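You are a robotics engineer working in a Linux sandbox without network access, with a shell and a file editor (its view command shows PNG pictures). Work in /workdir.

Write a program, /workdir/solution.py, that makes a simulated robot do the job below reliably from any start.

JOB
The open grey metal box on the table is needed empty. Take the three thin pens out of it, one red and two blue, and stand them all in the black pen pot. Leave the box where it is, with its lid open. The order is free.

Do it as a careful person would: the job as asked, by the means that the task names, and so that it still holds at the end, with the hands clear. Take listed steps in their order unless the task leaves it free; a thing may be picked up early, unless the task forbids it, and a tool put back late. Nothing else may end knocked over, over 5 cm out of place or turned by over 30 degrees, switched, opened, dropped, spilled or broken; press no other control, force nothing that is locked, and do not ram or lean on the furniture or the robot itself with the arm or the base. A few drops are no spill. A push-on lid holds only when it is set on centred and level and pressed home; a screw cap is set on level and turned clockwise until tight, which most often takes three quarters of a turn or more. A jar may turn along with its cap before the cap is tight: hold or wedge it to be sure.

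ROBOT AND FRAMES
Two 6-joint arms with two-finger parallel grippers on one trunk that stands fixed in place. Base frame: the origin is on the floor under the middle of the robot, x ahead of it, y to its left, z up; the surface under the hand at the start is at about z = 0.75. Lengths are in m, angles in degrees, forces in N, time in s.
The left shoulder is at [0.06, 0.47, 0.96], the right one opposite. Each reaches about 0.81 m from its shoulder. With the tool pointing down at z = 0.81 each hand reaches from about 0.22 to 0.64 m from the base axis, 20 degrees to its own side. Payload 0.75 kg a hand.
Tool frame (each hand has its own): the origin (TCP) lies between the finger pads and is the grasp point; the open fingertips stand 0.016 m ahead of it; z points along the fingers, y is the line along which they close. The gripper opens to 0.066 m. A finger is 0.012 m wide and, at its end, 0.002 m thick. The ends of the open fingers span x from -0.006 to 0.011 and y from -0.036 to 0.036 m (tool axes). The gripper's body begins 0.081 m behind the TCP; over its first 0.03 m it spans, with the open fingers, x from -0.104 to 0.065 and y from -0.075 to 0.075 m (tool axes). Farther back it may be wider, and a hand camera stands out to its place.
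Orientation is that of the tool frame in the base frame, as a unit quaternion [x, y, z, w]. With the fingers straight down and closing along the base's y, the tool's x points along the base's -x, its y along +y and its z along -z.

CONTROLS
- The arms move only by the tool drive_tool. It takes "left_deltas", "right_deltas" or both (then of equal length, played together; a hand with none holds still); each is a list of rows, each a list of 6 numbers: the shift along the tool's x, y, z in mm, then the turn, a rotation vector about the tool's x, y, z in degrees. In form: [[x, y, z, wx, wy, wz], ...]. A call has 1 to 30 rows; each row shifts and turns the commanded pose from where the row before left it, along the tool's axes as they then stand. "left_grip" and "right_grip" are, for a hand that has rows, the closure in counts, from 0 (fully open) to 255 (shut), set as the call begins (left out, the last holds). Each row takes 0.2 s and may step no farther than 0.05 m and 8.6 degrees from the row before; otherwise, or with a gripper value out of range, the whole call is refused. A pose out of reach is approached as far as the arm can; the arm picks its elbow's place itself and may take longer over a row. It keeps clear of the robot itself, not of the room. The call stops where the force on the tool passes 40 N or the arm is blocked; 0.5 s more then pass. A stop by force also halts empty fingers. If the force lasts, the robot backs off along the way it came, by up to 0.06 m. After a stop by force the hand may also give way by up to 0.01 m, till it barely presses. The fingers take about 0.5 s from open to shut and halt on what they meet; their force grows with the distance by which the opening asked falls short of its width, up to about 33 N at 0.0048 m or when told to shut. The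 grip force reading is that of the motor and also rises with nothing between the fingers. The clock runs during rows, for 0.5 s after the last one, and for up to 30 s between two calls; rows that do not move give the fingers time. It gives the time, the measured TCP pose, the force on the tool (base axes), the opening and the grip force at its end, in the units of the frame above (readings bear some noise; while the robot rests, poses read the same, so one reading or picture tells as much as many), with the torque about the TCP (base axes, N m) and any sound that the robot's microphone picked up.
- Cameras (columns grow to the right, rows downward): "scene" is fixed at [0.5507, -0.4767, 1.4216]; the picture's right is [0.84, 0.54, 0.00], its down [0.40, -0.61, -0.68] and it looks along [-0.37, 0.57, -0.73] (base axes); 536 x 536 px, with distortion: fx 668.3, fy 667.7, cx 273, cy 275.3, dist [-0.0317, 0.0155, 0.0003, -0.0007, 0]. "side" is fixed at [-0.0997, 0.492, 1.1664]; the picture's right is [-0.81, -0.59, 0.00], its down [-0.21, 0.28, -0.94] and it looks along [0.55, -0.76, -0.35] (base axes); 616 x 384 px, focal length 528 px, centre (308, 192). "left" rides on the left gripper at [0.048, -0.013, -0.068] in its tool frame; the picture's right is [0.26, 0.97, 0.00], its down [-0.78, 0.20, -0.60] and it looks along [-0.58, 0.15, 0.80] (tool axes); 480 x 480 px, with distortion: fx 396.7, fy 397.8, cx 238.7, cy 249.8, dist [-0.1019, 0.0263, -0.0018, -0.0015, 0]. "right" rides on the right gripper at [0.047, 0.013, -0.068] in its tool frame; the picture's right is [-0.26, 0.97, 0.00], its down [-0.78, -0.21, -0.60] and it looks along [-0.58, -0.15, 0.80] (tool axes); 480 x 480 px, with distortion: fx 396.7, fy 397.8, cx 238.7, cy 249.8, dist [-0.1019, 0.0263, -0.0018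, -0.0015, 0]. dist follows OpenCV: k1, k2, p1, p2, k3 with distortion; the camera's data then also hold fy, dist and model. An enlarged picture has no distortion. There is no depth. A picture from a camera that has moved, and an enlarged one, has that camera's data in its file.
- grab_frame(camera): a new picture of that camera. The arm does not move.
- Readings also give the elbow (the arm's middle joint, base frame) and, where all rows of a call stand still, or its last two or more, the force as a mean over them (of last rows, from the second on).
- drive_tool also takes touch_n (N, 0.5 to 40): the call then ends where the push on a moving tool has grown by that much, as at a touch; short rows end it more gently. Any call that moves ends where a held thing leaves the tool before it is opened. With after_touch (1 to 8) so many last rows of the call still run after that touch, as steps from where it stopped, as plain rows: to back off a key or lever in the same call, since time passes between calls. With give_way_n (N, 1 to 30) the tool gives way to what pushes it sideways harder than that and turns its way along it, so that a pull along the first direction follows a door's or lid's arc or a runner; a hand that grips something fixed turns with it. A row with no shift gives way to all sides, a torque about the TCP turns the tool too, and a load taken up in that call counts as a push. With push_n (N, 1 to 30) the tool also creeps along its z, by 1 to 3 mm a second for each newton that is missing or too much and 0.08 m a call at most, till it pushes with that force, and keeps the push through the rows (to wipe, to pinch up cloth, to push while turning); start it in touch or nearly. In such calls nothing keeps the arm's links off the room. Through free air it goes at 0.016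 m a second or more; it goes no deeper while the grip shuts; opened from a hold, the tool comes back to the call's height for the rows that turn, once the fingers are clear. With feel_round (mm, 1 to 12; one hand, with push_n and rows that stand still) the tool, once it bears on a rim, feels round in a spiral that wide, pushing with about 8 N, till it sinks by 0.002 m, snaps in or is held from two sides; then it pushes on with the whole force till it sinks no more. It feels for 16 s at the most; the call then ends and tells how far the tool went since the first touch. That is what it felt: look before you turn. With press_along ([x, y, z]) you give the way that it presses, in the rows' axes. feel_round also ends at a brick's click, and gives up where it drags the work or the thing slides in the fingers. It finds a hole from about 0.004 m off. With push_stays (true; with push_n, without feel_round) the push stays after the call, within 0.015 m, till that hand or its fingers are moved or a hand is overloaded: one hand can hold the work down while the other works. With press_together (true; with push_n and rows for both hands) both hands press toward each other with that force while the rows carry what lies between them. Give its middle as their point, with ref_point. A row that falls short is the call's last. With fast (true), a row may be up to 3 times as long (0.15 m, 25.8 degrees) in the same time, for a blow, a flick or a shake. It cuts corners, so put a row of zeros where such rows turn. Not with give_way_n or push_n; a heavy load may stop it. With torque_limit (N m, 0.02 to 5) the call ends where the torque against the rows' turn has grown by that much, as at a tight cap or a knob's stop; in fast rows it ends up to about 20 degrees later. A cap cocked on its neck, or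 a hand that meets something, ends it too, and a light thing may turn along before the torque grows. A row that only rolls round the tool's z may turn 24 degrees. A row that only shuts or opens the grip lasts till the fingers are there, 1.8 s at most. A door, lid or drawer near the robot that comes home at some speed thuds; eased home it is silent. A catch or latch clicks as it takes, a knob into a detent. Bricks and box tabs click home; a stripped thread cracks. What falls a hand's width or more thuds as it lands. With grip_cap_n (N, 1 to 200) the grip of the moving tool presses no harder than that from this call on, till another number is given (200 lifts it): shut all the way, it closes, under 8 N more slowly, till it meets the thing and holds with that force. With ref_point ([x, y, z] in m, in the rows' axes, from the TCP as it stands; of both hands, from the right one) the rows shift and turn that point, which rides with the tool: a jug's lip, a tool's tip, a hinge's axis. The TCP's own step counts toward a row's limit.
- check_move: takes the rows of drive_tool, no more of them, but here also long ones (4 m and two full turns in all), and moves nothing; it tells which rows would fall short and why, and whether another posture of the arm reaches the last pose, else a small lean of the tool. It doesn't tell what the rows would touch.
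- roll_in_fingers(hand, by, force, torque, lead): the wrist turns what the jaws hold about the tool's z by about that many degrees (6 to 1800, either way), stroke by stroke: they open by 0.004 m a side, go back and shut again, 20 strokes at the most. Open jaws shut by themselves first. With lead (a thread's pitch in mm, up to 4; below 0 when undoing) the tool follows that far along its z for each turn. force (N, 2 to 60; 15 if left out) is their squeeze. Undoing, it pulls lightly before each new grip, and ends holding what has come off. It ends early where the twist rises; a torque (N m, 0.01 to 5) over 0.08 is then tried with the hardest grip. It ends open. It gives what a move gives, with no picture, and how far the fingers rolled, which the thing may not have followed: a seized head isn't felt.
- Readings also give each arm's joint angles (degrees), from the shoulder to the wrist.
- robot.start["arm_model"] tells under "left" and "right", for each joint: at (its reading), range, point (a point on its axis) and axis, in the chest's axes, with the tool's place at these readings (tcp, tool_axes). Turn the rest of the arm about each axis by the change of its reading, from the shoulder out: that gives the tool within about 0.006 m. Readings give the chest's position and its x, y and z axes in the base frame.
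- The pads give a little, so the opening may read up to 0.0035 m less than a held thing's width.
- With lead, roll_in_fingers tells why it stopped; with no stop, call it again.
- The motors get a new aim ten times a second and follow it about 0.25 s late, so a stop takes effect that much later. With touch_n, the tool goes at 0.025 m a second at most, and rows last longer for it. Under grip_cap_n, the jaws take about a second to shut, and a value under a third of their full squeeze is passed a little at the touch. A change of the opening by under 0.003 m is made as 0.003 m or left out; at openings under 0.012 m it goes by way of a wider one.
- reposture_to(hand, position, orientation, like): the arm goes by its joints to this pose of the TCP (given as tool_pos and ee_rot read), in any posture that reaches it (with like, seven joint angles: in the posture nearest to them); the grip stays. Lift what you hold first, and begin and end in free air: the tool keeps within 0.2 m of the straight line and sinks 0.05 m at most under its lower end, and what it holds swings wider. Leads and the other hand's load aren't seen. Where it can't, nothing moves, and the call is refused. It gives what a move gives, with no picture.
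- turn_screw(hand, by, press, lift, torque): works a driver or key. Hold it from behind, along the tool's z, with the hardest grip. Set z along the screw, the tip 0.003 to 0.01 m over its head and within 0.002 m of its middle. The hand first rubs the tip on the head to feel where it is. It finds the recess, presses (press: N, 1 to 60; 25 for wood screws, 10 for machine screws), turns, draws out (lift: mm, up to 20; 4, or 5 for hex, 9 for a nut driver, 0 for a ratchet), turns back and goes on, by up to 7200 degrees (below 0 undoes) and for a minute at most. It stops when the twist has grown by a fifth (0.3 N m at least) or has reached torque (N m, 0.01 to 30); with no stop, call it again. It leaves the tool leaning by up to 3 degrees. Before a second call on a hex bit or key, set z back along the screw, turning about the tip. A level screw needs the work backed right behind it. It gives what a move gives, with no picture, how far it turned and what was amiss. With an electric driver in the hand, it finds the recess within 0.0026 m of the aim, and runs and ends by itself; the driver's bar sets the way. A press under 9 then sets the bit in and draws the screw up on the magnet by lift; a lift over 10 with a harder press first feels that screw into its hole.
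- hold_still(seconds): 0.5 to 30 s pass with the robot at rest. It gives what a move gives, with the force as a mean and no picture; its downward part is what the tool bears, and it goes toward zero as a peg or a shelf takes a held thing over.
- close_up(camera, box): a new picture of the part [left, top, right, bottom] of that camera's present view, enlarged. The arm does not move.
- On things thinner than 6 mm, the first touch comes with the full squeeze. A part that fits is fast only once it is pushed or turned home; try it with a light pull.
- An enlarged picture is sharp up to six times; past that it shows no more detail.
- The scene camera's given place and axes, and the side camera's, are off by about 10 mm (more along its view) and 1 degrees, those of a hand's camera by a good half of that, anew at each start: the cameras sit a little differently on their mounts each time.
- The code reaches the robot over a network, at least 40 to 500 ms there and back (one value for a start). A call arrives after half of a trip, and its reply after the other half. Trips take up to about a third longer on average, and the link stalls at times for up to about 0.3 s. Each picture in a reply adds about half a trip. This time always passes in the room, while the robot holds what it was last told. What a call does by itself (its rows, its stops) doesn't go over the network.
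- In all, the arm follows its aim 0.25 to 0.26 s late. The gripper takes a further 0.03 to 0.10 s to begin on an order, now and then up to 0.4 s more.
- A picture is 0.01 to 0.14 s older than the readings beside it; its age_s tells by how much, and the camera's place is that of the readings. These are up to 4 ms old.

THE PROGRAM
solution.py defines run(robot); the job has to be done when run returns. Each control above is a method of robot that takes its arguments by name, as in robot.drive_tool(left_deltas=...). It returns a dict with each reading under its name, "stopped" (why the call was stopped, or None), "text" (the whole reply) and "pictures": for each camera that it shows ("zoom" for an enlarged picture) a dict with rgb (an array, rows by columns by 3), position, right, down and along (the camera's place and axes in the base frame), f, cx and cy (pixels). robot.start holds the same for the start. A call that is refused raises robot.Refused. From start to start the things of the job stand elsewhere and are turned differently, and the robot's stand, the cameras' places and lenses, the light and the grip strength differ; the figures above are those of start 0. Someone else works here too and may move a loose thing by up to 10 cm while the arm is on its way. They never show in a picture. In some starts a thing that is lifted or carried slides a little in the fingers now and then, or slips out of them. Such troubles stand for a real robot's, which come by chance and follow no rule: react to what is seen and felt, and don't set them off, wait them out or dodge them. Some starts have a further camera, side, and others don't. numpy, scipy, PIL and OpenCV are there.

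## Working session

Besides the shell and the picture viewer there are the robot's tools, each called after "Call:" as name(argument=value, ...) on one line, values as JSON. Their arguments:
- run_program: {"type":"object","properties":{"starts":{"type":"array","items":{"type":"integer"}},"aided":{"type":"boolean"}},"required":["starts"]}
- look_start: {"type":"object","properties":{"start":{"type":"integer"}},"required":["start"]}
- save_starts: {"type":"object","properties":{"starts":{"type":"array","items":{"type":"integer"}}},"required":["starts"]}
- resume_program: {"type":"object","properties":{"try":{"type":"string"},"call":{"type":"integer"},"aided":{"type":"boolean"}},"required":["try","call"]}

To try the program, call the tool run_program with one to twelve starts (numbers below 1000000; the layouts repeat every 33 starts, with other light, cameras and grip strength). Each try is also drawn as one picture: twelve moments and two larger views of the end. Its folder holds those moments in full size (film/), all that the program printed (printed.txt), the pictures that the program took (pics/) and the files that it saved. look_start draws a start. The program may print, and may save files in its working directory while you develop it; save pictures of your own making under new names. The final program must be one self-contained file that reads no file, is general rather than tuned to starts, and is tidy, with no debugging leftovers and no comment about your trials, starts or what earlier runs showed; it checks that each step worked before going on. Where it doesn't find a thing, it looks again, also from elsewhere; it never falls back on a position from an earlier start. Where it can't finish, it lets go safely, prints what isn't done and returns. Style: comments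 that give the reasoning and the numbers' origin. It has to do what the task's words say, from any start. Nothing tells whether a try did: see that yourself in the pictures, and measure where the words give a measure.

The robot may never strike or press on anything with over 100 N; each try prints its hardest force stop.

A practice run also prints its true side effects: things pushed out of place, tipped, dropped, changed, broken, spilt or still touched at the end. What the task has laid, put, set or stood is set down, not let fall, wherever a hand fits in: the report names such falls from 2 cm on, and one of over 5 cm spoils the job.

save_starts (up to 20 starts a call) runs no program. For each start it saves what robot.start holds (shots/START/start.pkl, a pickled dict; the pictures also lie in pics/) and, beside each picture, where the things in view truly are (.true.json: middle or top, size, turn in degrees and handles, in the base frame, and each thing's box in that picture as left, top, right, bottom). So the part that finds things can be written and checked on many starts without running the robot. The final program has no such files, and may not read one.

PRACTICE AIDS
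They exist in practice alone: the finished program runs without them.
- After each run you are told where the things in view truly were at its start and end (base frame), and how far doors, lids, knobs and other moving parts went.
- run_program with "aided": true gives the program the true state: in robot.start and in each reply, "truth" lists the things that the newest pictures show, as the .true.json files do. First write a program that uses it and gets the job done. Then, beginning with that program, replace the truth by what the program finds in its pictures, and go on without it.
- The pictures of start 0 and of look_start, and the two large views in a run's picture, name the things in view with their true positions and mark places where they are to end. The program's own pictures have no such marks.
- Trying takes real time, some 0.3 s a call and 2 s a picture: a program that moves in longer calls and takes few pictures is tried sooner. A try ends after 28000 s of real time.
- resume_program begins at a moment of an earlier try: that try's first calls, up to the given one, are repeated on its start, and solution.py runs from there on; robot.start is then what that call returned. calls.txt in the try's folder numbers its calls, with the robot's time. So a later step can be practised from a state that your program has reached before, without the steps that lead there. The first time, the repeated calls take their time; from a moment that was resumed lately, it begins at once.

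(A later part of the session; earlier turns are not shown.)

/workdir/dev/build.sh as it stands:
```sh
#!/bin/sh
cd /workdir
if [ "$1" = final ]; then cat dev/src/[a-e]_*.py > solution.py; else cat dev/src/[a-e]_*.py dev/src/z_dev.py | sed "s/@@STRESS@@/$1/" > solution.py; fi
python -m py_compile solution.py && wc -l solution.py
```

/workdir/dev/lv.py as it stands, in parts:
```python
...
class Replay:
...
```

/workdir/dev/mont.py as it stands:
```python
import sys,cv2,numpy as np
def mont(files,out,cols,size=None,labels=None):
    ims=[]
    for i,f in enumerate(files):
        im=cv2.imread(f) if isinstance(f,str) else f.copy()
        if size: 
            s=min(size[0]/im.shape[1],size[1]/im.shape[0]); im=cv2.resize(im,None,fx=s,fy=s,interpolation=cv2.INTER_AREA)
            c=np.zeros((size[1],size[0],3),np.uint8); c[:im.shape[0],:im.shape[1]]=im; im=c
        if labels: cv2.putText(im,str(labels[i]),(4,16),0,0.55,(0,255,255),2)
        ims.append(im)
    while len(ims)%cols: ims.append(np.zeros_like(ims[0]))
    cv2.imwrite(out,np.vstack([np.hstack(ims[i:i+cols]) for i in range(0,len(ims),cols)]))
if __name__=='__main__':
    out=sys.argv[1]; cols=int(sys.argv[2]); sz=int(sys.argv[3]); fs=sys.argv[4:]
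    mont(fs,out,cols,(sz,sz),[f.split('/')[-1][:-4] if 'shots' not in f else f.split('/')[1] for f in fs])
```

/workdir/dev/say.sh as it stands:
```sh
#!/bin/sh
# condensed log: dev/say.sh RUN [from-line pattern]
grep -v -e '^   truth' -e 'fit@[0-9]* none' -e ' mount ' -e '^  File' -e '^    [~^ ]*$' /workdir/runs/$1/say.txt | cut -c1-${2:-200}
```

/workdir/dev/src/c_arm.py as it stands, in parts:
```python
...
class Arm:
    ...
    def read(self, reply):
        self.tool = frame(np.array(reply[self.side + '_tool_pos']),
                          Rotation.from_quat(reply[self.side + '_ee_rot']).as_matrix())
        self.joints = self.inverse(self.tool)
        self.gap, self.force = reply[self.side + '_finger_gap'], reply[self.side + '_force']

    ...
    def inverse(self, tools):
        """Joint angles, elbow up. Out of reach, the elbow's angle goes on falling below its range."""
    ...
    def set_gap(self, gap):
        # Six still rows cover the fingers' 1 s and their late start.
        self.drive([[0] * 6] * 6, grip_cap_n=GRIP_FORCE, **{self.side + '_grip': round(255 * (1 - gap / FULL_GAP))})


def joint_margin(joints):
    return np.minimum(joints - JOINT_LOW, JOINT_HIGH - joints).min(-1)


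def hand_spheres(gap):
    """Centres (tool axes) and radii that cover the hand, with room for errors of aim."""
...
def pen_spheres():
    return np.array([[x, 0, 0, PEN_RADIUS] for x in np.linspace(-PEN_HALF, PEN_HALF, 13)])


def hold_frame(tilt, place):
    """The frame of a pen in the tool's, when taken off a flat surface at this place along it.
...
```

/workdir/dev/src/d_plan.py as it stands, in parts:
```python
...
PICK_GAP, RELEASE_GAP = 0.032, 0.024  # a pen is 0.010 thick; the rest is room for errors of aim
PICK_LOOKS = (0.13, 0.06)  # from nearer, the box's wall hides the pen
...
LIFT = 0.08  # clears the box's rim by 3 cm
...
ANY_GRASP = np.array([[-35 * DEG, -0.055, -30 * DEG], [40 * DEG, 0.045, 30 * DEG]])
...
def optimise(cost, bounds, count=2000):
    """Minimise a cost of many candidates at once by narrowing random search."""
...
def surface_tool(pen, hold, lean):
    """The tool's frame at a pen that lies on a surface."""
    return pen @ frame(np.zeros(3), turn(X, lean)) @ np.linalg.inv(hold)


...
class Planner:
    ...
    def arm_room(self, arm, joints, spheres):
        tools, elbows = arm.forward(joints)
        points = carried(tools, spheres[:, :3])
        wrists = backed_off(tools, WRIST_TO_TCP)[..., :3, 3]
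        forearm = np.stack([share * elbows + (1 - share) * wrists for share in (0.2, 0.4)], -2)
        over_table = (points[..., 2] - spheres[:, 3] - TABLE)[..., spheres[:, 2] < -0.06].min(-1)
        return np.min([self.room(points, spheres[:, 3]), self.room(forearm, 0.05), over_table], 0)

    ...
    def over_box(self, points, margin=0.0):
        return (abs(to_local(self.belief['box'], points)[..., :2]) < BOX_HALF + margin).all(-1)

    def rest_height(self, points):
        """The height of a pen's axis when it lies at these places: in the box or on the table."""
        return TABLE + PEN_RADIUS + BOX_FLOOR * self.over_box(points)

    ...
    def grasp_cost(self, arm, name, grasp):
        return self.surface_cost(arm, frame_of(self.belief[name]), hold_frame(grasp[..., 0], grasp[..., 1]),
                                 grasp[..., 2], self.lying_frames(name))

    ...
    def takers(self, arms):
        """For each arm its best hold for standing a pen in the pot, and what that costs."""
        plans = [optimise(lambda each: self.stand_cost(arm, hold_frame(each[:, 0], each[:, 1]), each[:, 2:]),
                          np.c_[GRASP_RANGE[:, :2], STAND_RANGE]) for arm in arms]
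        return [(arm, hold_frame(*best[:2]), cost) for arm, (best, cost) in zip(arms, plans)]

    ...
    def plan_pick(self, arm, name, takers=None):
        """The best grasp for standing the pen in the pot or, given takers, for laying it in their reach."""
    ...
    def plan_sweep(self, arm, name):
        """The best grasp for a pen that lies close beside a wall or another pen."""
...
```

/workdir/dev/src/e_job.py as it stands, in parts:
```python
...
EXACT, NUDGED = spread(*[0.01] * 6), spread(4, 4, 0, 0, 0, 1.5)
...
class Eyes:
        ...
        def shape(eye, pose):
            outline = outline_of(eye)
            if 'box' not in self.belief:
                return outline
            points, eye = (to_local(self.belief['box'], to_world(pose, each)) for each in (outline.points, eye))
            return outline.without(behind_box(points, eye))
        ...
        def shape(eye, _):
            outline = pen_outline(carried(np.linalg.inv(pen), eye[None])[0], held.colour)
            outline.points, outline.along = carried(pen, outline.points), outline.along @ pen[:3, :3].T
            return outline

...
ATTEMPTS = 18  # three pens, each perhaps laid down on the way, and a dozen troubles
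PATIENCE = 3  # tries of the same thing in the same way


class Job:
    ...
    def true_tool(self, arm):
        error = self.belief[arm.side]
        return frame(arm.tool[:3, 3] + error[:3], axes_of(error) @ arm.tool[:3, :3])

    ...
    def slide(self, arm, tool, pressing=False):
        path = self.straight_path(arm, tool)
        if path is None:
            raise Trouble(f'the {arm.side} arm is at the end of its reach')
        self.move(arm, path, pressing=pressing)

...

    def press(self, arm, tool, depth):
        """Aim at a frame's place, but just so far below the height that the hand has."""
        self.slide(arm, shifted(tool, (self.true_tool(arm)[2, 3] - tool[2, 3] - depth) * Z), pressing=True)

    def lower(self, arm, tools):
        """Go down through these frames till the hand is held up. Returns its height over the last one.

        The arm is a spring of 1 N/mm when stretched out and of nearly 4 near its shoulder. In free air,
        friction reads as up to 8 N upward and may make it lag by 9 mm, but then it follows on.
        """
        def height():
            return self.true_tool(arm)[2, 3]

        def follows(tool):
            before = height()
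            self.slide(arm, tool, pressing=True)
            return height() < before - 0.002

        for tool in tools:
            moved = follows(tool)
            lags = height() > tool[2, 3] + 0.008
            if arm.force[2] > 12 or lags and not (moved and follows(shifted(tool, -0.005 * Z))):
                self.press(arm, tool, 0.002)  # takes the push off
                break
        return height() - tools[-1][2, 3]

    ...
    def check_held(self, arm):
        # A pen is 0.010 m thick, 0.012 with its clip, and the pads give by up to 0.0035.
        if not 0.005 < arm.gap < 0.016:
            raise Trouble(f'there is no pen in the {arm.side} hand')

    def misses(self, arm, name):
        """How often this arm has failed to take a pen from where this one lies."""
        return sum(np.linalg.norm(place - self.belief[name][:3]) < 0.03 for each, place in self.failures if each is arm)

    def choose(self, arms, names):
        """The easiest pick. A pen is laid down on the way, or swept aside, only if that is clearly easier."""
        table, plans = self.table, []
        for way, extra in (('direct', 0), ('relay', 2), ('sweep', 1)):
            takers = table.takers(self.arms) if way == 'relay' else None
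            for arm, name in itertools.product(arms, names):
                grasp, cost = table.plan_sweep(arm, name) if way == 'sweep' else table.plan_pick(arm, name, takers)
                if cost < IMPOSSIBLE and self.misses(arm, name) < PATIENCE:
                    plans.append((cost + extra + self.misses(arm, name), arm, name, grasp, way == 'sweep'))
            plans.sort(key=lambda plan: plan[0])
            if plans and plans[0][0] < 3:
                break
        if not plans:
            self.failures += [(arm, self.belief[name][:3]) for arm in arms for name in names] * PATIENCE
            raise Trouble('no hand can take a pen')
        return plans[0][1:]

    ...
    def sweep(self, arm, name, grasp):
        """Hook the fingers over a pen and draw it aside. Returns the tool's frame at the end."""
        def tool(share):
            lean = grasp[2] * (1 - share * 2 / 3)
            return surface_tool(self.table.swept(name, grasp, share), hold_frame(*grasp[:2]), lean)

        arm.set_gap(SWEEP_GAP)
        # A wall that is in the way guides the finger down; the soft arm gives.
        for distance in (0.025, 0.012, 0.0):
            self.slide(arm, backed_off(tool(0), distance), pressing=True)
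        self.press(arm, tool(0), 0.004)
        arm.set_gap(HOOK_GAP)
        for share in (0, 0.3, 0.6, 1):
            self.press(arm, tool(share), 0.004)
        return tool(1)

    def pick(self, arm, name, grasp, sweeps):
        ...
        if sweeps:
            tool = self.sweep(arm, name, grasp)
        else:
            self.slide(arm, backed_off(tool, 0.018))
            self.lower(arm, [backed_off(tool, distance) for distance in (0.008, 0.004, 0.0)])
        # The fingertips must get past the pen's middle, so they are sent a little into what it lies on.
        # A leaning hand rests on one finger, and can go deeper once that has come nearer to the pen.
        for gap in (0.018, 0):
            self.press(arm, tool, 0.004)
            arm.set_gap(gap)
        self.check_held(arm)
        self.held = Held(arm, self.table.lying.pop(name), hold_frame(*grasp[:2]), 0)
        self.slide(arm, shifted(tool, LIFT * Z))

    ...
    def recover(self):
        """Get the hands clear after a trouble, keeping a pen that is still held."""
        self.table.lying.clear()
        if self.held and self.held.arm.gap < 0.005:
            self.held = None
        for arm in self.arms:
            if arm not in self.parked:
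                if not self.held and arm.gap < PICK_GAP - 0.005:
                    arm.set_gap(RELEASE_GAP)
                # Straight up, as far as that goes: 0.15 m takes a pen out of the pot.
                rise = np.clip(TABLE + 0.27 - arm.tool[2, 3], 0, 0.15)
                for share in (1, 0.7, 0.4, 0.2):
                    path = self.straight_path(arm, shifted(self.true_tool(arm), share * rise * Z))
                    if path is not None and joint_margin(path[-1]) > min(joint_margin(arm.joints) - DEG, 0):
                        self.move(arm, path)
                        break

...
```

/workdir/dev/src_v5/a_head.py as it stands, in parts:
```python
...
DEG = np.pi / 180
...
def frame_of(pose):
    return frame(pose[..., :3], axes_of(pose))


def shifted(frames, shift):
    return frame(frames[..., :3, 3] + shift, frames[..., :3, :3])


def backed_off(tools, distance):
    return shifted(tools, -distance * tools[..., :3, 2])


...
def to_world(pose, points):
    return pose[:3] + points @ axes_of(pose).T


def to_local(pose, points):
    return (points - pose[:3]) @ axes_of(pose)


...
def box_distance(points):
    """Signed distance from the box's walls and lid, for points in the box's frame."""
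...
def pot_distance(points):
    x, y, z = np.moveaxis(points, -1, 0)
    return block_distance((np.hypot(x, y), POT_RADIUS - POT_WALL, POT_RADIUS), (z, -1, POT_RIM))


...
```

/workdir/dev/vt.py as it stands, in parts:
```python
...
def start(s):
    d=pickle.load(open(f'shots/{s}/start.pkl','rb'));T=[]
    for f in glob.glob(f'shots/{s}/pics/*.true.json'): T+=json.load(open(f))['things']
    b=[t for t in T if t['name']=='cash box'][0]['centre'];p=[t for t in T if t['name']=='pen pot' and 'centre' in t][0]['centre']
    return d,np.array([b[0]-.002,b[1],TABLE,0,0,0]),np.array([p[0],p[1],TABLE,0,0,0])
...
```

```bash
cd /workdir; dev/say.sh 022_start12 200 | grep -v -e "fit@" | sed -n '/\[59\] TROUBLE/,/\[78\] TROUBLE/p' | cut -c1-260 | grep -v "^   go@6[0-9]" | cut -c1-190; echo; dev/say.sh 022_start12 200 | grep -e "CHOSE" -e "TROUBLE" -e "gap@.* 0 ->" | tail -17 | cut -c1-130; echo; dev/say.sh 022_start29 200 | grep -e "CHOSE" -e "TROUBLE" -e "gap@.* 0 ->" -e STOPPED | sed -n '/\[119\]/,$p' | cut -c1-130
```

```text
[59] TROUBLE T-travel
[59 t=141] recover 
   gap@60 left 0.024 -> 0.0246
[61 t=144] survey 
   gap@63 left 0.066 -> 0.0659
   PENS [('red 0', 'red', array([442.3, 187.5, 759. ,   0. ,   0. , -13.5])), ('blue 0', 'blue', array([619.5, -24.4, 755. ,   0. ,  -0. , 146.3])), ('blue 1', 'blue', array([450.5, 211.6, 7
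   plan_pick left red 0 False [  3.8 -40.6 -10.6] cost 1.93
   plan_pick left blue 1 False [  7.1 -48.6   4.3] cost 1.15
   CHOSE left blue 1 blue [450.5 211.6 759.1  -0.    0.1   0.5] [  7.1 -48.6   4.3] 
[64 t=152] pick 
   gap@65 left 0.032 -> 0.032
   go@71 left n3 p [407.  198.6 789.4] err [ 1.9 -1.8  0.6] dq [-0.1 -0.  -0.1  0.3 -0.5 -0.4] q [-42  32  99  12  49 -50] lead [ 0.1  0.5  0.2 -0.3 -0.2  0.1] F [3.5, -3.0, 5.6] gap 0.032
   go@72 left n1 p [406.3 198.9 781.2] err [ 0.  -2.3  2.3] dq [-0.3 -0.2 -0.2  0.1  0.3 -0.3] q [-42  33  99  12  48 -50] lead [ 0.   0.5  0.1 -0.3 -0.2  0. ] F [3.1, -3.6, 7.5] gap 0.032
   go@73 left n1 p [406.2 196.5 779.1] err [-0.6 -5.   4.2] dq [-0.5 -0.5 -0.1 -0.2 -0.1 -0.2] q [-42  33  99  12  47 -50] lead [ 0.   0.5  0.1 -0.3 -0.2  0. ] F [-6.5, 3.6, 8.2] gap 0.0326
   go@74 left n1 p [406.7 200.1 773.1] err [-0.5 -1.7  2.1] dq [-0.2 -0.1 -0.3 -0.3  0.5 -0.1] q [-42  34  99  12  47 -50] lead [ 0.   0.5  0.1  0.  -0.2  0. ] F [-2.9, 0.8, 8.7] gap 0.0317
   LOWERED short 2.1
   go@75 left n1 p [406.9 199.9 773. ] err [-0.3 -2.   3.9] dq [-0.2 -0.3 -0.4 -0.3  0.8  0. ] q [-42  34  99  12  47 -50] lead [ 0.   0.5  0.1  0.  -0.2  0. ] F [-5.1, 1.6, 12.2] gap 0.0317
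   gap@76 left 0.018 -> 0.0198
   go@77 left n1 p [407.1 198.1 772.7] err [-0.1 -3.8  4. ] dq [-0.4 -0.4 -0.3 -0.   0.2  0. ] q [-42  34  99  13  47 -50] lead [ 0.   0.5  0.1  0.  -0.2  0. ] F [-3.4, 0.6, 10.7] gap 0.0195
   gap@78 left 0 -> 0.0189
[78] TROUBLE there is no pen in the left hand

   gap@98 left 0 -> 0.0189
[98] TROUBLE there is no pen in the left hand
   CHOSE left blue 1 blue [453.1 216.5 759.    0.    0.   -3.5] [  8.2 -47.7  -6.6] 
   CHOSE left blue 1 blue [453.3 215.5 759.    0.    0.1  -3.7] [  8.1 -48.5  -7.2] 
   gap@117 left 0 -> 0.0192
[117] TROUBLE there is no pen in the left hand
[122] TROUBLE no hand can take a pen
   CHOSE left blue 0 blue [441.3 243.4 793.9   0.    9.5 -12.1] [  2.8 -49.6   1.9] 
   gap@165 left 0 -> 0.0182
[165] TROUBLE there is no pen in the left hand
   CHOSE left blue 1 blue [431.2 229.5 780.2   0.   14.5 -14.3] [ 13.7 -40.8  -2.3] 
   gap@186 left 0 -> 0.0195
[186] TROUBLE there is no pen in the left hand
   CHOSE left blue 1 blue [433.3 235.2 780.8   0.   16.8 -14.8] [  7.6 -43.6   0.8] 
   gap@208 left 0 -> 0.0192
[208] TROUBLE there is no pen in the left hand
[214] TROUBLE no hand can take a pen

[119] TROUBLE T-travel
   CHOSE right blue 1 blue [440.   53.3 759.   -0.    0.   -1.5] [ 13.7 -35.7  12.9] 
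   gap@137 right 0 -> 0.0092
   CHOSE right blue 0 blue [ 284.3 -252.3  755.     0.     0.    12.7] [-9.2  2.7 -0. ] 
   gap@170 right 0 -> 0.0314
[170] TROUBLE there is no pen in the right hand
   CHOSE right blue 0 blue [ 284.2 -252.   755.    -0.     0.    12.6] [-6.6  9.   0. ] 
   gap@188 right 0 -> 0.0263
[188] TROUBLE there is no pen in the right hand
   CHOSE right blue 0 blue [ 284.7 -254.2  755.     0.     0.    11. ] [ -3.8 -17.    0.2] 
   STOPPED stopped in row 1 (right hand): the force on the tool passed its limit at 40 N (the readings are from after the stop); t
   gap@207 right 0 -> 0.0202
[207] TROUBLE there is no pen in the right hand
[212] TROUBLE no hand can take a pen
   CHOSE right red 0 red [ 497.3 -153.8  755.     0.    -0.   155.5] [ -2.4   3.6 -27. ] SWEEP
   CHOSE right red 0 red [ 496.  -152.7  755.     0.    -0.   157.3] [ -4.    1.9 -27. ] SWEEP
   gap@236 right 0 -> 0.009
   CHOSE right red 0 red [ 388.  -203.3  755.     0.     0.    -1.5] [ 26.1 -50.   -2.2] 
   gap@265 right 0 -> 0.0118
   STOPPED stopped in row 6 (right hand): the held thing left the tool; the commanded pose is now the measured one
[266] TROUBLE the right arm was stopped: stopped in row 6 (right hand): the held thing left the tool; the commanded pose is now th
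   CHOSE right red 0 red [ 390.1 -198.6  755.    -0.     0.1    0.1] [ 12.5 -49.9  -1. ] 
   gap@284 right 0 -> 0.0118
```

```bash
cd /workdir; dev/say.sh 022_start29 230 | grep -v -e "fit@" | sed -n '/go@16[2-9]/,/\[170\] TROUBLE/p;/go@20[0-9]/,/\[207\] TROUBLE/p' | sed 's/dq \[[^]]*\] //' | cut -c1-180 | head -32
```

```text
   go@163 right n4 p [ 302.  -248.   782.7] err [ 2.1 -0.8  0.2] q [ 40  22 120   7  46  22] lead [-0.1  0.7  0.5  0.3 -0.1 -0.3] F [4.0, 3.6, 5.0] gap 0.0339
   go@164 right n1 p [ 299.1 -248.2  773.5] err [ 0.8 -0.6  0.9] q [ 40  23 120   7  44  21] lead [ 0.   0.7  0.5  0.3 -0.1 -0.3] F [4.2, 1.9, 5.3] gap 0.0339
   go@165 right n1 p [ 299.1 -249.3  768.8] err [ 1.4 -1.5  0.1] q [ 40  24 120   7  43  21] lead [ 0.   0.7  0.5 -0.4 -0.1  0. ] F [4.5, 2.1, 6.1] gap 0.0339
   go@166 right n1 p [ 298. -249.  767.] err [ 0.9 -1.1  2.3] q [ 40  24 121   7  43  22] lead [ 0.   0.7  0.5  0.4 -0.1  0. ] F [6.1, 1.4, 11.4] gap 0.033
   LOWERED short 2.3
   go@167 right n1 p [ 298.3 -249.4  767. ] err [ 1.2 -1.5  4. ] q [ 40  24 121   7  43  22] lead [ 0.   0.7  0.5  0.4 -0.1 -0.3] F [-0.1, -3.6, 16.2] gap 0.0322
   gap@168 right 0.018 -> 0.0314
   go@169 right n1 p [ 298.5 -249.6  766.6] err [ 1.4 -1.7  4. ] q [ 40  24 120   7  43  22] lead [ 0.   0.7  0.5  0.4 -0.1 -0.3] F [2.2, -3.9, 17.6] gap 0.0314
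   gap@170 right 0 -> 0.0314
[170] TROUBLE there is no pen in the right hand
   go@200 right n1 p [ 279.8 -254.2  773.5] err [1.3 1.2 1.4] q [ 42  19 128   6  36  25] lead [-0.1  0.9 -0.7  0.7 -0.2 -0.7] F [-8.8, -6.8, 6.2] gap 0.0322
   go@201 right n1 p [ 278.5 -255.8  767.9] err [ 0.2 -0.3 -0.3] q [ 43  20 128   5  35  27] lead [ 0.3  0.9  0.3 -0.5 -0.2  0.5] F [3.0, 1.3, 4.2] gap 0.0322
   go@202 right n1 p [ 278.2 -255.6  766.7] err [ 0.2 -0.1  2.5] q [ 42  20 128   6  35  26] lead [-0.   0.9  0.3  0.7 -0.2 -0.7] F [2.2, 1.2, 17.4] gap 0.033
   go@203 right n1 p [ 278.2 -255.7  766.6] err [ 0.2 -0.2  1.9] q [ 42  20 128   6  35  26] lead [-0.   0.9  0.3  0.7 -0.2 -0.7] F [4.4, 3.3, 18.1] gap 0.033
   LOWERED short 2.4
   go@204 right n1 p [ 278.3 -255.6  766.6] err [ 0.3 -0.1  4. ] q [ 42  20 128   6  35  26] lead [-0.   0.9  0.3  0.7 -0.2 -0.7] F [3.0, 0.6, 25.3] gap 0.0333
   gap@205 right 0.018 -> 0.0216
   go@206 right n1 p [ 279.7 -261.   766.4] err [ 1.7 -5.5  4. ] q [ 41  20 129   6  35  27] lead [ 0.3  0.9 -0.7  0.7 -0.2  0.5] F [-13.2, -23.9, 25.2] gap 0.0216
   STOPPED stopped in row 1 (right hand): the force on the tool passed its limit at 40 N (the readings are from after the stop); the commanded pose is now the measured one
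   gap@207 right 0 -> 0.0202
[207] TROUBLE there is no pen in the right hand
   go@209 right n11 p [ 281.3 -261.8  917.6] err [ 1.2 -1.2  0.8] q [ 41  -1 120   3  65  31] lead [ 0.  -1.1 -0.6 -0.1  0.   0.3] F [-1.8, -1.2, -9.5] gap 0.0241
[209 t=512] survey 
   go@210 right n17 p [ 331.4 -412.2 1120.5] err [-0.8 -0.4  1.5] q [ 12 -13  93  -1 102 -22] lead [ 0.6 -0.8 -0.6 -0.4  0.1  0.7] F [-1.5, 0.4, -7.9] gap 0.0241
   gap@211 right 0.066 -> 0.0661
   PENS [('blue 0', 'blue', array([ 285.2, -256.5,  755. ,    0. ,    0. ,   14.2]))]
   plan_pick right blue 0 True [ -4.8 -23.   -0.3] cost 0.27
   plan_sweep right blue 0 [ -7.3   0.  -27. ] cost 1.80
[212] TROUBLE no hand can take a pen
[212 t=519] recover 
[212 t=519] survey 
   PENS [('blue 0', 'blue', array([ 285.1, -256.5,  755. ,    0. ,    0. ,   14.2]))]
```

```bash
cd /workdir; cat dev/t16.py; dev/say.sh 022_start1 200 | grep -e "PENS \[(" -e CHOSE -e TROUBLE | tail -12 | cut -c1-150;  dev/say.sh 022_start26 200 | grep -e "PENS \[(" -e CHOSE -e TROUBLE | tail -22 | head -10| cut -c1-150
```

```text
# how near a wall can a pen be taken?
exec(open('/workdir/dev/lv.py').read())
import vt
for s in map(int,sys.argv[1:]):
    d,b,p=vt.start(s);job=Job(Replay([(0,0,d)]));B=job.belief;P=job.table
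    B.start('box',b,EXACT);B.start('pot',p,EXACT)
    for arm in job.arms: arm.eye=np.array([.048,-.013*np.sign(arm.shoulder[1]),-.068])
    print(s,b[:2]*1e3,p[:2]*1e3)
    for name,out,far,yaw in (('right',-Y,.125,0),('left',Y,.125,0),('front',-X,.085,90),('back',X,.085,90)):
        for inside in (1,0):
            if name=='back' and not inside: continue
            row=''
            for dist in (5,12,20,25):
                pos=b[:3]+out*(far-0.003-dist/1e3 if inside else far+dist/1e3)+Z*(.009 if inside else .005)
                B.start('p',np.r_[pos,0,0,yaw*DEG],EXACT);P.lying['p']='blue'
                g,c=min((optimise(lambda e:P.grasp_cost(arm,'p',e),ANY_GRASP,500) for arm in job.arms),key=lambda x:x[1])
                g2,c2=min((P.plan_sweep(arm,'p') for arm in job.arms),key=lambda x:x[1])
                row+=f' {dist}:'+(f'{c:.1f}' if c<100 else '--')+(f'|S{c2:.1f}/{g2[0]/DEG:.0f},{g2[1]*1e3:.0f},{g2[2]/DEG:.0f}' if c2<100 else '|--')
            print('  ',name,'in ' if inside else 'out',row)
   PENS [('red 0', 'red', array([ 415.6, -118.8,  755. ,    0. ,    0. ,   32. ])), ('blue 0', 'blue', array([ 604.3, -115.5,  755. ,   -0. ,   -0. , 
   CHOSE right red 0 red [ 415.6 -118.8  755.     0.     0.    32. ] [ 14.9 -48.9  -2. ] 
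[82] TROUBLE T-travel
   PENS [('red 0', 'red', array([279.6, -17. , 755. ,   0. ,  -0. , 143.5])), ('blue 0', 'blue', array([ 605.3, -114.9,  755. ,   -0. ,   -0. ,  169.6
   CHOSE right red 0 red [279.6 -17.  755.    0.   -0.  143.5] [  0.  -48.   -9.1] 
   CHOSE left blue 1 blue [444.9 122.5 759.    0.    0.   -2.4] [ 14.9 -40.2   3.6] 
[155] TROUBLE no hand can take a pen
   PENS [('blue 0', 'blue', array([ 607.7, -114.1,  755. ,   -0. ,   -0. ,  169.7]))]
   PENS [('blue 0', 'blue', array([ 610.2, -113.3,  755. ,    0. ,    0. ,  171. ]))]
   PENS [('blue 0', 'blue', array([ 608.4, -112.8,  754.9,    0. ,   -0.1,  170.1]))]
   PENS [('blue 0', 'blue', array([ 609.4, -112.2,  754.9,   -0. ,   -0.1,  170.1]))]
   PENS [('blue 0', 'blue', array([ 611.3, -114.3,  755.1,    0. ,    0. ,  169.6])), ('blue 1', 'blue', array([ 611.2, -114.3,  755.1,    0. ,    0. 
   CHOSE right red 0 red [522.1  43.3 759.1  -0.    0.    0.7] [ 22.4 -32.4  18. ] 
[59] TROUBLE T-travel
   PENS [('red 0', 'red', array([521.1,  -8.6, 759. ,   0. ,  -0. ,  77. ])), ('blue 0', 'blue', array([521.4,  93.9, 759.1,   0. ,   0. ,   0.7]))]
   CHOSE right red 0 red [521.1  -8.6 759.    0.   -0.   77. ] [ 11.2 -37.6 -17.6] 
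[81] TROUBLE T-travel
   PENS [('red 0', 'red', array([ 422.3, -126.2,  755. ,   -0. ,   -0. ,  139.5])), ('blue 0', 'blue', array([521.4,  93. , 759.1,  -0. ,   0. ,   0.8
   CHOSE right red 0 red [ 422.3 -126.2  755.    -0.    -0.   139.5] [-10.8  44.3  -0. ] 
[99] TROUBLE there is no pen in the right hand
   PENS [('red 0', 'red', array([ 419.7, -130.1,  755. ,    0. ,    0. ,  141.6])), ('blue 0', 'blue', array([521.3,  93.1, 759.1,  -0. ,   0. ,   0.5
   CHOSE left blue 0 blue [521.3  93.1 759.1  -0.    0.    0.5] [ 17.7 -29.3  -0.3] 
```

```bash
cd /workdir; cat > dev/t18.py <<'E'
exec(open('/workdir/dev/lv.py').read())
import vt
for s,pen in ((1,(.616,-.115,170)),(26,(.633,-.147,179)),(12,(.61,-.036,146))):
    d,b,p=vt.start(s);job=Job(Replay([(0,0,d)]));B=job.belief;P=job.table
    B.start('box',b,EXACT);B.start('pot',p,EXACT)
    B.start('p',np.r_[pen[:2],.755,0,0,pen[2]*DEG],EXACT);P.lying['p']='blue'
    tk=P.takers(job.arms)
    for arm in job.arms:
        g,c=optimise(lambda e:P.grasp_cost(arm,'p',e),ANY_GRASP,1000)
        tool=surface_tool(frame_of(B['p']),hold_frame(*g[:2]),g[2])
        tools=np.array([backed_off(tool, PICK_LOOKS[0]), backed_off(tool, 0.03), tool, shifted(tool, LIFT * Z)])
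        J=arm.inverse(tools)
        print(s,arm.side,g*[57.3,1e3,57.3],'%.1f'%c,'margin',joint_margin(J)/DEG,'room',P.arm_room(arm,J,hand_spheres(PICK_GAP))*1e3,'q',J[2]/DEG,'relay %.1f'%P.plan_pick(arm,'p',tk)[1])
E
OMP_NUM_THREADS=1 python dev/t18.py
```

```text
1 left [-16.4  44.9  13.4] 136.3 margin [-47.7 -58.6 -63.2 -64.7] room [22.9  0.2  0.4 21.2] q [-48.7  96.5 -23.2   0.2  85.6 139.3] relay 150.5
1 right [-33.9  45.   -6.1] 115.7 margin [32.1 17.  12.  20.3] room [  4.4 -14.4 -23.4  -0.5] q [ 43.5  54.   68.1 -39.2  38.7 -97.6] relay 115.9
26 left [-16.9  44.7  24.1] 142.3 margin [-45.7 -63.2 -69.6 -70.6] room [26.4  0.1  2.2 23.9] q [-49.  100.7 -29.6  -2.6  80.  128.1] relay 142.5
26 right [-28.1  45.    5.4] 112.8 margin [29.1 15.6 10.8 18.6] room [ 15.  -20.2 -20.1 -10.1] q [  39.1   55.2   63.2  -30.3   46.7 -123.1] relay 112.8
12 left [-14.8  45.  -24.8] 128.2 margin [-49.4 -50.6 -52.1 -53.1] room [51.   8.4  0.   6.9] q [-51.3  92.  -12.1  27.6  91.9 168.9] relay 128.4
12 right [-35.   45.   12.6] 151.7 margin [-81.4 -71.8 -70.2 -70.3] room [63.  12.2  0.   3.7] q [  52.7  102.3  -30.2  -39.1  112.6 -111.3] relay 151.9
```

```bash
cd /workdir; cat > dev/t19.py <<'E'
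exec(open('/workdir/dev/lv.py').read())
import vt
rng=np.random.default_rng(int(sys.argv[1]));res=[]
for s in range(int(sys.argv[1]),33,2):
    d,b,p=vt.start(s);job=Job(Replay([(0,0,d)]));B=job.belief;P=job.table
    B.start('box',b,EXACT);B.start('pot',p,EXACT)
    n=0
    while n<8:
        t=rng.uniform();xy=b[:2]*(1-t)+p[:2]*t+rng.normal(size=2)*.06;yaw=rng.uniform(-np.pi,np.pi)
        pos=np.r_[xy,0];pos[2]=P.rest_height(pos);pose=np.r_[pos,0,0,yaw]
        pts=to_world(pose,pen_spheres()[:,:3])
        if min(box_distance(to_local(b,pts)).min(),pot_distance(pts-p[:3]).min())<.005 or np.hypot(*(xy-p[:2]))<.04 or xy[0]<.27: continue
        n+=1;P.lying['p']='blue';r=[]
        for flip in (0,np.pi):
            B.start('p',pose+[0,0,0,0,0,flip],EXACT)
            r+=[min(optimise(lambda e:P.grasp_cost(arm,'p',e),ANY_GRASP,400)[1] for arm in job.arms)<100, min(P.plan_sweep(arm,'p')[1] for arm in job.arms)<100]
        res.append(r+[P.over_box(pos)])
R=np.array(res)
for nm,m in (('box',R[:,4]),('table',~R[:,4])):
    r=R[m];print(nm,len(r),'plain %.2f +sweep %.2f +flip %.2f +flipsweep %.2f'%(r[:,0].mean(),r[:,:2].any(1).mean(),r[:,:3].any(1).mean(),r[:,:4].any(1).mean()))
E
(OMP_NUM_THREADS=1 python dev/t19.py 0 & OMP_NUM_THREADS=1 python dev/t19.py 1; wait)
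```

```text
box 36 plain 1.00 +sweep 1.00 +flip 1.00 +flipsweep 1.00
table 92 plain 0.82 +sweep 0.82 +flip 0.85 +flipsweep 0.85
box 37 plain 0.97 +sweep 0.97 +flip 0.97 +flipsweep 0.97
table 99 plain 0.80 +sweep 0.80 +flip 0.82 +flipsweep 0.82
```

```bash
cd /workdir; cat > dev/t20.py <<'E'
exec(open('/workdir/dev/lv.py').read())
import vt
rng=np.random.default_rng(int(sys.argv[1]))
G=globals()
for s in range(int(sys.argv[1]),33,2):
    d,b,p=vt.start(s);job=Job(Replay([(0,0,d)]));B=job.belief;P=job.table
    B.start('box',b,EXACT);B.start('pot',p,EXACT)
    n=0
    while n<8:
        t=rng.uniform();xy=b[:2]*(1-t)+p[:2]*t+rng.normal(size=2)*.06;yaw=rng.uniform(-np.pi,np.pi)
        pos=np.r_[xy,0];pos[2]=P.rest_height(pos);pose=np.r_[pos,0,0,yaw]
        pts=to_world(pose,pen_spheres()[:,:3])
        db,dp=box_distance(to_local(b,pts)),pot_distance(pts-p[:3])
        if min(db.min(),dp.min())<.005 or np.hypot(*(xy-p[:2]))<.04 or xy[0]<.27: continue
        n+=1;P.lying['p']='blue';B.start('p',pose,EXACT)
        ok=lambda:min(optimise(lambda e:P.grasp_cost(arm,'p',e),ANY_GRASP,400)[1] for arm in job.arms)<100
        if not ok():
            G['CLUTTER_X']=.8; a=ok(); G['CLUTTER_X']=.55
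            B.start('pot',p+[0,0,-1,0,0,0],EXACT); c=ok(); B.start('pot',p,EXACT)
            f=P.room; P.room=lambda pts,r:np.ones(pts.shape[:-2]); e=ok(); del P.room
            print(s,np.round(xy*1e3),round(yaw/DEG),'box',round(db.max()*1e3),'pot',round(dp.min()*1e3),round(dp.max()*1e3),'noclutter'*int(a),'nopot'*int(c),'' if e else 'REACH')
E
(OMP_NUM_THREADS=1 python dev/t20.py 0 & OMP_NUM_THREADS=1 python dev/t20.py 1; wait)
```

```text
1 [592. -66.] -166 box 110 pot 46 174   
3 [ 588. -100.] -134 box 176 pot 79 122 noclutter  
5 [651. -36.] 75 box 80 pot 29 127   
5 [685. -10.] -105 box 107 pot 64 169   REACH
7 [599.  51.] -133 box 97 pot 50 191   REACH
7 [595. -16.] 157 box 125 pot 46 137   
11 [ 485. -184.] 170 box 121 pot 11 100 noclutter nopot 
11 [ 413. -111.] 156 box 65 pot 61 118  nopot 
11 [ 522. -252.] 122 box 238 pot 33 127 noclutter nopot 
15 [286.  46.] 108 box 47 pot 23 142  nopot 
17 [512. -43.] -122 box 128 pot 30 165 noclutter nopot 
17 [ 524. -132.] 111 box 223 pot 65 110 noclutter nopot 
17 [498. -22.] -33 box 85 pot 103 123 noclutter nopot 
23 [503. -20.] -55 box 244 pot 23 134 noclutter nopot 
27 [628. 207.] 35 box 131 pot 275 390   
27 [548.  20.] -119 box 67 pot 60 197  nopot 
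27 [559.  20.] -163 box 76 pot 101 180   
6 [609. -71.] 31 box 77 pot 109 242 noclutter  
6 [ 599. -304.] 27 box 261 pot 80 155 noclutter  
6 [ 559. -146.] -40 box 118 pot 84 108 noclutter  
8 [568.  -9.] -87 box 194 pot 87 138 noclutter  
12 [588. 210.] -105 box 63 pot 171 312   
16 [ 387. -101.] 87 box 22 pot 140 277   
16 [ 571. -253.] 37 box 99 pot 52 193 noclutter nopot 
16 [ 562. -130.] 81 box 37 pot 144 275   
18 [613. 172.] 88 box 70 pot 285 400   
20 [ 641. -134.] -118 box 78 pot 10 145   
20 [ 665. -167.] -11 box 135 pot 32 136   
22 [614.  24.] -142 box 118 pot 344 478   REACH
26 [642. -62.] -133 box 74 pot 71 213   
26 [650.  37.] -97 box 51 pot 164 294   REACH
28 [ 342. -111.] 153 box 69 pot 9 91  nopot 
28 [ 525. -223.] 147 box 187 pot 61 195 noclutter nopot 
30 [613.  12.] -94 box 32 pot 183 294   
32 [667. -16.] -114 box 69 pot 8 150   REACH
32 [ 676. -198.] 88 box 244 pot 24 117 noclutter  
32 [ 610. -182.] 158 box 183 pot 17 65 noclutter  
32 [592. -71.] -159 box 71 pot 17 54 noclutter  
```

```bash
cd /workdir; python - <<'E'
p='dev/src/e_job.py'; s=open(p).read()
def rep(a,b,n=1):
    global s
    assert s.count(a)==n,(a,s.count(a)); s=s.replace(a,b)
rep('''    def press(self, arm, tool, depth):
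        """Aim at a frame's place, but just so far below the height that the hand has."""
        self.slide(''','''    def press(self, arm, tool, depth=0.004):
        """Aim at a frame's place, but only a little below the height that the hand has.

        The arm is a spring of 1 N/mm at a reach of 0.5 m, and stiffens as the cube toward its shoulder.
        """
        depth *= min(np.linalg.norm((arm.tool[:3, 3] - arm.shoulder)[:2]) / 0.5, 1) ** 3
        self.slide(''')
rep('''        The arm is a spring of 1 N/mm when stretched out and of nearly 4 near its shoulder. In free air,
        friction reads as up to 8 N upward and may make it lag by 9 mm, but then it follows on.
''','''        In free air, friction reads as up to 8 N upward. The arm may lag by 9 mm there, but then it follows on.
''')
rep('''            self.press(arm, tool, 0.004)
            arm.set_gap(gap)
''','''            self.press(arm, tool)
            arm.set_gap(gap)
            if arm.gap > max(gap + 0.004, HELD_GAP[1]):  # friction on the surface holds the fingers back
                self.slide(arm, shifted(self.true_tool(arm), 0.0015 * Z), pressing=True)
''')
rep("self.press(arm, tool(0), 0.004)","self.press(arm, tool(0))")
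rep("self.press(arm, tool(share), 0.004)","self.press(arm, tool(share))")
rep('''        # A pen is 0.010 m thick, 0.012 with its clip, and the pads give by up to 0.0035.
        if not 0.005 < arm.gap < 0.016:
''','''        if not HELD_GAP[0] < arm.gap < HELD_GAP[1]:
''')
rep("self.held.arm.gap < 0.005","self.held.arm.gap < HELD_GAP[0]")
rep('''PATIENCE = 3  # tries of the same thing in the same way
''','''PATIENCE = 3  # tries of the same thing in the same way
HELD_GAP = (0.005, 0.016)  # a pen is 0.010 thick, 0.012 with its clip, and the pads give by up to 0.0035
''')
rep('''                    plans.append((cost + extra + self.misses(arm, name), arm, name, grasp, way == 'sweep'))
''','''                    # Where plain picks keep failing, another pen may lie against this one.
                    doubt = self.misses(arm, name) * (0.1 if way == 'sweep' else 1.5)
                    plans.append((cost + extra + doubt, arm, name, grasp, way == 'sweep'))
''')
open(p,'w').write(s)
E
dev/build.sh moved
```

```text
1689 solution.py
```

Call:
run_program(starts=[2,5,11,13,18,23])

```text
start 2: the program ran to its end; ended at 239 s after 125 calls; force stops 0; side effects: none; picture: runs/023_start2/film.png
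truly, at the start (base frame, m): pen middle [0.5, 0.178, 0.759], turned 0.0 degrees; pen pot top [0.414, -0.094, 0.754], turned 174.0 degrees; pen middle [0.5, 0.228, 0.759], turned 0.0 degrees; pen middle [0.5, 0.278, 0.759], turned 0.0 degrees; cash box hook middle [0.409, 0.317, 0.782], turned to 70.0 degrees (shut 0.0, open 70.0); cash box lid middle [0.63, 0.228, 0.883], turned to 105.0 degrees (shut 0.0, open 105.0); cash box middle [0.502, 0.228, 0.776], turned -90.0 degrees; pen pot middle [0.414, -0.094, 0.799], turned 174.0 degrees
truly, at the end (base frame, m): pen middle [0.42, -0.084, 0.814], turned -179.0 degrees; pen pot top [0.414, -0.095, 0.754], turned 175.0 degrees; pen middle [0.425, -0.099, 0.812], turned 99.0 degrees; pen middle [0.416, -0.092, 0.814], turned -177.0 degrees; cash box hook middle [0.409, 0.317, 0.782], turned to 70.0 degrees (shut 0.0, open 70.0); cash box lid middle [0.631, 0.228, 0.883], turned to 105.0 degrees (shut 0.0, open 105.0); pen pot middle [0.414, -0.095, 0.799], turned 175.0 degrees
truly, parts that move: cash box hook turns from 0 (shut) to 70 (open) degrees: 70 at the start, 70 to 70 on the way, 70 at the end; cash box lid turns from 0 (shut) to 105 (open) degrees: 105 at the start, 105 to 105 on the way, 105 at the end
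calls 125 clock 239 real 288 l0/11.3/-1.5 l-1/9.0/-0.4 l0/11.3/-1.4 [1, 3, 2] ['15:T-pen[-9. -6.]', '49:T-pot[10. 88.]', '87:T-box[-64. -40.]']

start 5: the program ran to its end; ended at 424 s after 198 calls; force stops 0; side effects: none; picture: runs/023_start5/film.png
truly, at the start (base frame, m): pen middle [0.496, 0.05, 0.759], turned 0.0 degrees; pen pot top [0.564, -0.097, 0.754], turned 78.0 degrees; pen middle [0.496, 0.1, 0.759], turned 0.0 degrees; pen middle [0.496, 0.15, 0.759], turned 0.0 degrees; cash box hook middle [0.405, 0.189, 0.782], turned to 70.0 degrees (shut 0.0, open 70.0); cash box lid middle [0.626, 0.1, 0.883], turned to 105.0 degrees (shut 0.0, open 105.0); cash box middle [0.498, 0.1, 0.776], turned -90.0 degrees; pen pot middle [0.564, -0.097, 0.799], turned 78.0 degrees
truly, at the end (base frame, m): pen middle [0.555, -0.123, 0.822], turned 142.0 degrees; pen pot top [0.561, -0.097, 0.754], turned 81.0 degrees; pen middle [0.561, -0.104, 0.812], turned 119.0 degrees; pen middle [0.57, -0.097, 0.812], turned 122.0 degrees
truly, parts that move: cash box hook turns from 0 (shut) to 70 (open) degrees: 70 at the start, 70 to 70 on the way, 70 at the end; cash box lid turns from 0 (shut) to 105 (open) degrees: 105 at the start, 105 to 105 on the way, 105 at the end
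calls 198 clock 424 real 461 l-5/11.4/-2.2 l-0/11.1/-1.2 l-3/8.8/0.8 r0/11.4/-1.7 [0, 1, -2] ['15:T-pen[ -1. -23.]', '50:T-pot[-34.  59.]', '88:T-box[-12.  85.]', '105:LOST', '156:LOST']

start 11: the program ran to its end; ended at 401 s after 172 calls; force stops 0; side effects: none; picture: runs/023_start11/film.png
truly, at the start (base frame, m): pen middle [0.358, 0.0, 0.759], turned 0.0 degrees; pen pot top [0.418, -0.224, 0.754], turned 3.0 degrees; pen middle [0.358, 0.05, 0.759], turned 0.0 degrees; pen middle [0.358, 0.1, 0.759], turned 0.0 degrees; cash box lid middle [0.488, 0.05, 0.883], turned to 105.0 degrees (shut 0.0, open 105.0); cash box hook middle [0.267, 0.139, 0.782], turned to 70.0 degrees (shut 0.0, open 70.0); cash box middle [0.36, 0.05, 0.776], turned -90.0 degrees; pen pot middle [0.418, -0.224, 0.799], turned 3.0 degrees; small flat parcel middle [0.626, -0.445, 0.761], turned -108.0 degrees
truly, at the end (base frame, m): pen middle [0.416, -0.219, 0.813], turned -89.0 degrees; pen pot top [0.418, -0.224, 0.754], turned 3.0 degrees; pen middle [0.406, -0.219, 0.814], turned -90.0 degrees; pen middle [0.432, -0.215, 0.815], turned -78.0 degrees; pen pot middle [0.418, -0.224, 0.799], turned 3.0 degrees
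truly, parts that move: cash box lid turns from 0 (shut) to 105 (open) degrees: 105 at the start, 105 to 105 on the way, 105 at the end; cash box hook turns from 0 (shut) to 70 (open) degrees: 70 at the start, 70 to 70 on the way, 70 at the end
calls 172 clock 401 real 459 r5/10.8/-1.6 r15/9.4/-1.7 l27/7.9/-0.0 r9/11.9/-2.6 [2, 2, 1] ['15:T-box[-89.  -4.]', '15:no hand can take a pen', '20:T-pen[ 0. 36.]', '56:T-pot[-54. -18.]']

start 13: the program ran to its end; ended at 297 s after 141 calls; force stops 0; side effects: none; picture: runs/023_start13/film.png
truly, at the start (base frame, m): pen middle [0.416, 0.1, 0.759], turned 0.0 degrees; pen pot top [0.377, -0.156, 0.754], turned -66.0 degrees; pen middle [0.416, 0.15, 0.759], turned 0.0 degrees; pen middle [0.416, 0.2, 0.759], turned 0.0 degrees; pen pot middle [0.377, -0.156, 0.799], turned -66.0 degrees; cash box hook middle [0.325, 0.239, 0.782], turned to 70.0 degrees (shut 0.0, open 70.0); cash box lid middle [0.546, 0.15, 0.883], turned to 105.0 degrees (shut 0.0, open 105.0); cash box middle [0.418, 0.15, 0.776], turned -90.0 degrees
truly, at the end (base frame, m): pen middle [0.383, -0.159, 0.812], turned 176.0 degrees; pen pot top [0.377, -0.156, 0.754], turned -66.0 degrees; pen middle [0.401, -0.146, 0.823], turned 163.0 degrees; pen middle [0.364, -0.163, 0.814], turned 95.0 degrees; cash box hook middle [0.325, 0.239, 0.782], turned to 70.0 degrees (shut 0.0, open 70.0); long flat parcel middle [0.686, -0.357, 0.814], turned -54.0 degrees; small flat parcel middle [0.626, -0.345, 0.761], turned -108.0 degrees; pen pot middle [0.377, -0.156, 0.799], turned -66.0 degrees; square parcel middle [0.648, -0.531, 0.77], turned -95.0 degrees; red basket middle [0.71, -0.41, 0.81], turned -90.0 degrees
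truly, parts that move: cash box hook turns from 0 (shut) to 70 (open) degrees: 70 at the start, 70 to 70 on the way, 70 at the end; cash box lid turns from 0 (shut) to 105 (open) degrees: 105 at the start, 105 to 105 on the way, 105 at the end
calls 141 clock 297 real 349 l-2/11.5/-0.8 l15/11.5/-1.9 l-3/11.5/-1.1 [1, 3, 3] ['15:T-pen[ 4. 22.]', '52:T-pot[-25. -92.]', '94:T-box[-42.  73.]', '98:the pen is not where it was']

start 18: the program ran to its end; ended at 349 s after 150 calls; force stops 0; side effects: none; picture: runs/023_start18/film.png
truly, at the start (base frame, m): pen middle [0.45, 0.181, 0.759], turned 0.0 degrees; pen pot top [0.38, -0.128, 0.754], turned 135.0 degrees; pen middle [0.45, 0.231, 0.759], turned 0.0 degrees; pen middle [0.45, 0.281, 0.759], turned 0.0 degrees; cash box hook middle [0.359, 0.32, 0.782], turned to 70.0 degrees (shut 0.0, open 70.0); cash box lid middle [0.58, 0.231, 0.883], turned to 105.0 degrees (shut 0.0, open 105.0); cash box middle [0.452, 0.231, 0.776], turned -90.0 degrees; pen pot middle [0.38, -0.128, 0.799], turned 135.0 degrees
truly, at the end (base frame, m): pen middle [0.382, -0.135, 0.813], turned 144.0 degrees; pen pot top [0.38, -0.128, 0.754], turned 135.0 degrees; pen middle [0.404, -0.129, 0.82], turned 120.0 degrees; pen middle [0.367, -0.13, 0.814], turned 82.0 degrees; cash box lid middle [0.58, 0.231, 0.883], turned to 105.0 degrees (shut 0.0, open 105.0); cash box hook middle [0.359, 0.32, 0.782], turned to 70.0 degrees (shut 0.0, open 70.0); cash box middle [0.451, 0.231, 0.776], turned -90.0 degrees
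truly, parts that move: cash box hook turns from 0 (shut) to 70 (open) degrees: 70 at the start, 70 to 70 on the way, 70 at the end; cash box lid turns from 0 (shut) to 105 (open) degrees: 105 at the start, 105 to 105 on the way, 105 at the end
calls 150 clock 349 real 380 l0/10.6/0.0 l4/10.9/0.5 l-4/11.2/0.3 [2, 5, 6] ['14:T-pen[-6.  4.]', '52:T-pot[ 8. 64.]', '67:LOST', '73:T-box[-5. 63.]']

start 23: the program ran to its end; ended at 355 s after 158 calls; force stops 0; side effects: none; picture: runs/023_start23/film.png
truly, at the start (base frame, m): pen middle [0.45, 0.241, 0.759], turned 0.0 degrees; pen pot top [0.401, 0.022, 0.754], turned -13.0 degrees; pen middle [0.45, 0.291, 0.759], turned 0.0 degrees; pen middle [0.45, 0.341, 0.759], turned 0.0 degrees; pen pot middle [0.401, 0.022, 0.799], turned -13.0 degrees; cash box hook middle [0.359, 0.38, 0.782], turned to 70.0 degrees (shut 0.0, open 70.0); cash box middle [0.452, 0.291, 0.776], turned -90.0 degrees; cash box lid middle [0.58, 0.291, 0.883], turned to 105.0 degrees (shut 0.0, open 105.0)
truly, at the end (base frame, m): pen middle [0.407, 0.041, 0.816], turned 174.0 degrees; pen pot top [0.401, 0.022, 0.754], turned -13.0 degrees; pen middle [0.405, 0.013, 0.812], turned 66.0 degrees; pen middle [0.405, 0.029, 0.813], turned -179.0 degrees; cash box lid middle [0.58, 0.291, 0.883], turned to 105.0 degrees (shut 0.0, open 105.0); cash box hook middle [0.359, 0.381, 0.782], turned to 70.0 degrees (shut 0.0, open 70.0); cash box middle [0.452, 0.291, 0.776], turned -90.0 degrees; small flat parcel middle [0.626, -0.394, 0.761], turned -108.0 degrees; long flat parcel middle [0.686, -0.406, 0.814], turned -54.0 degrees
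truly, parts that move: cash box hook turns from 0 (shut) to 70 (open) degrees: 70 at the start, 70 to 70 on the way, 70 at the end; cash box lid turns from 0 (shut) to 105 (open) degrees: 105 at the start, 105 to 105 on the way, 105 at the end
calls 158 clock 354 real 405 l0/11.2/-0.8 l-5/11.4/-1.2 l0/11.2/-0.8 [3, 3, 5] ['15:T-pen[-6. -8.]', '30:LOST', '36:T-pot[-56.  -2.]', '77:T-box[-32.  61.]', '114:the pen is not where it was']
```

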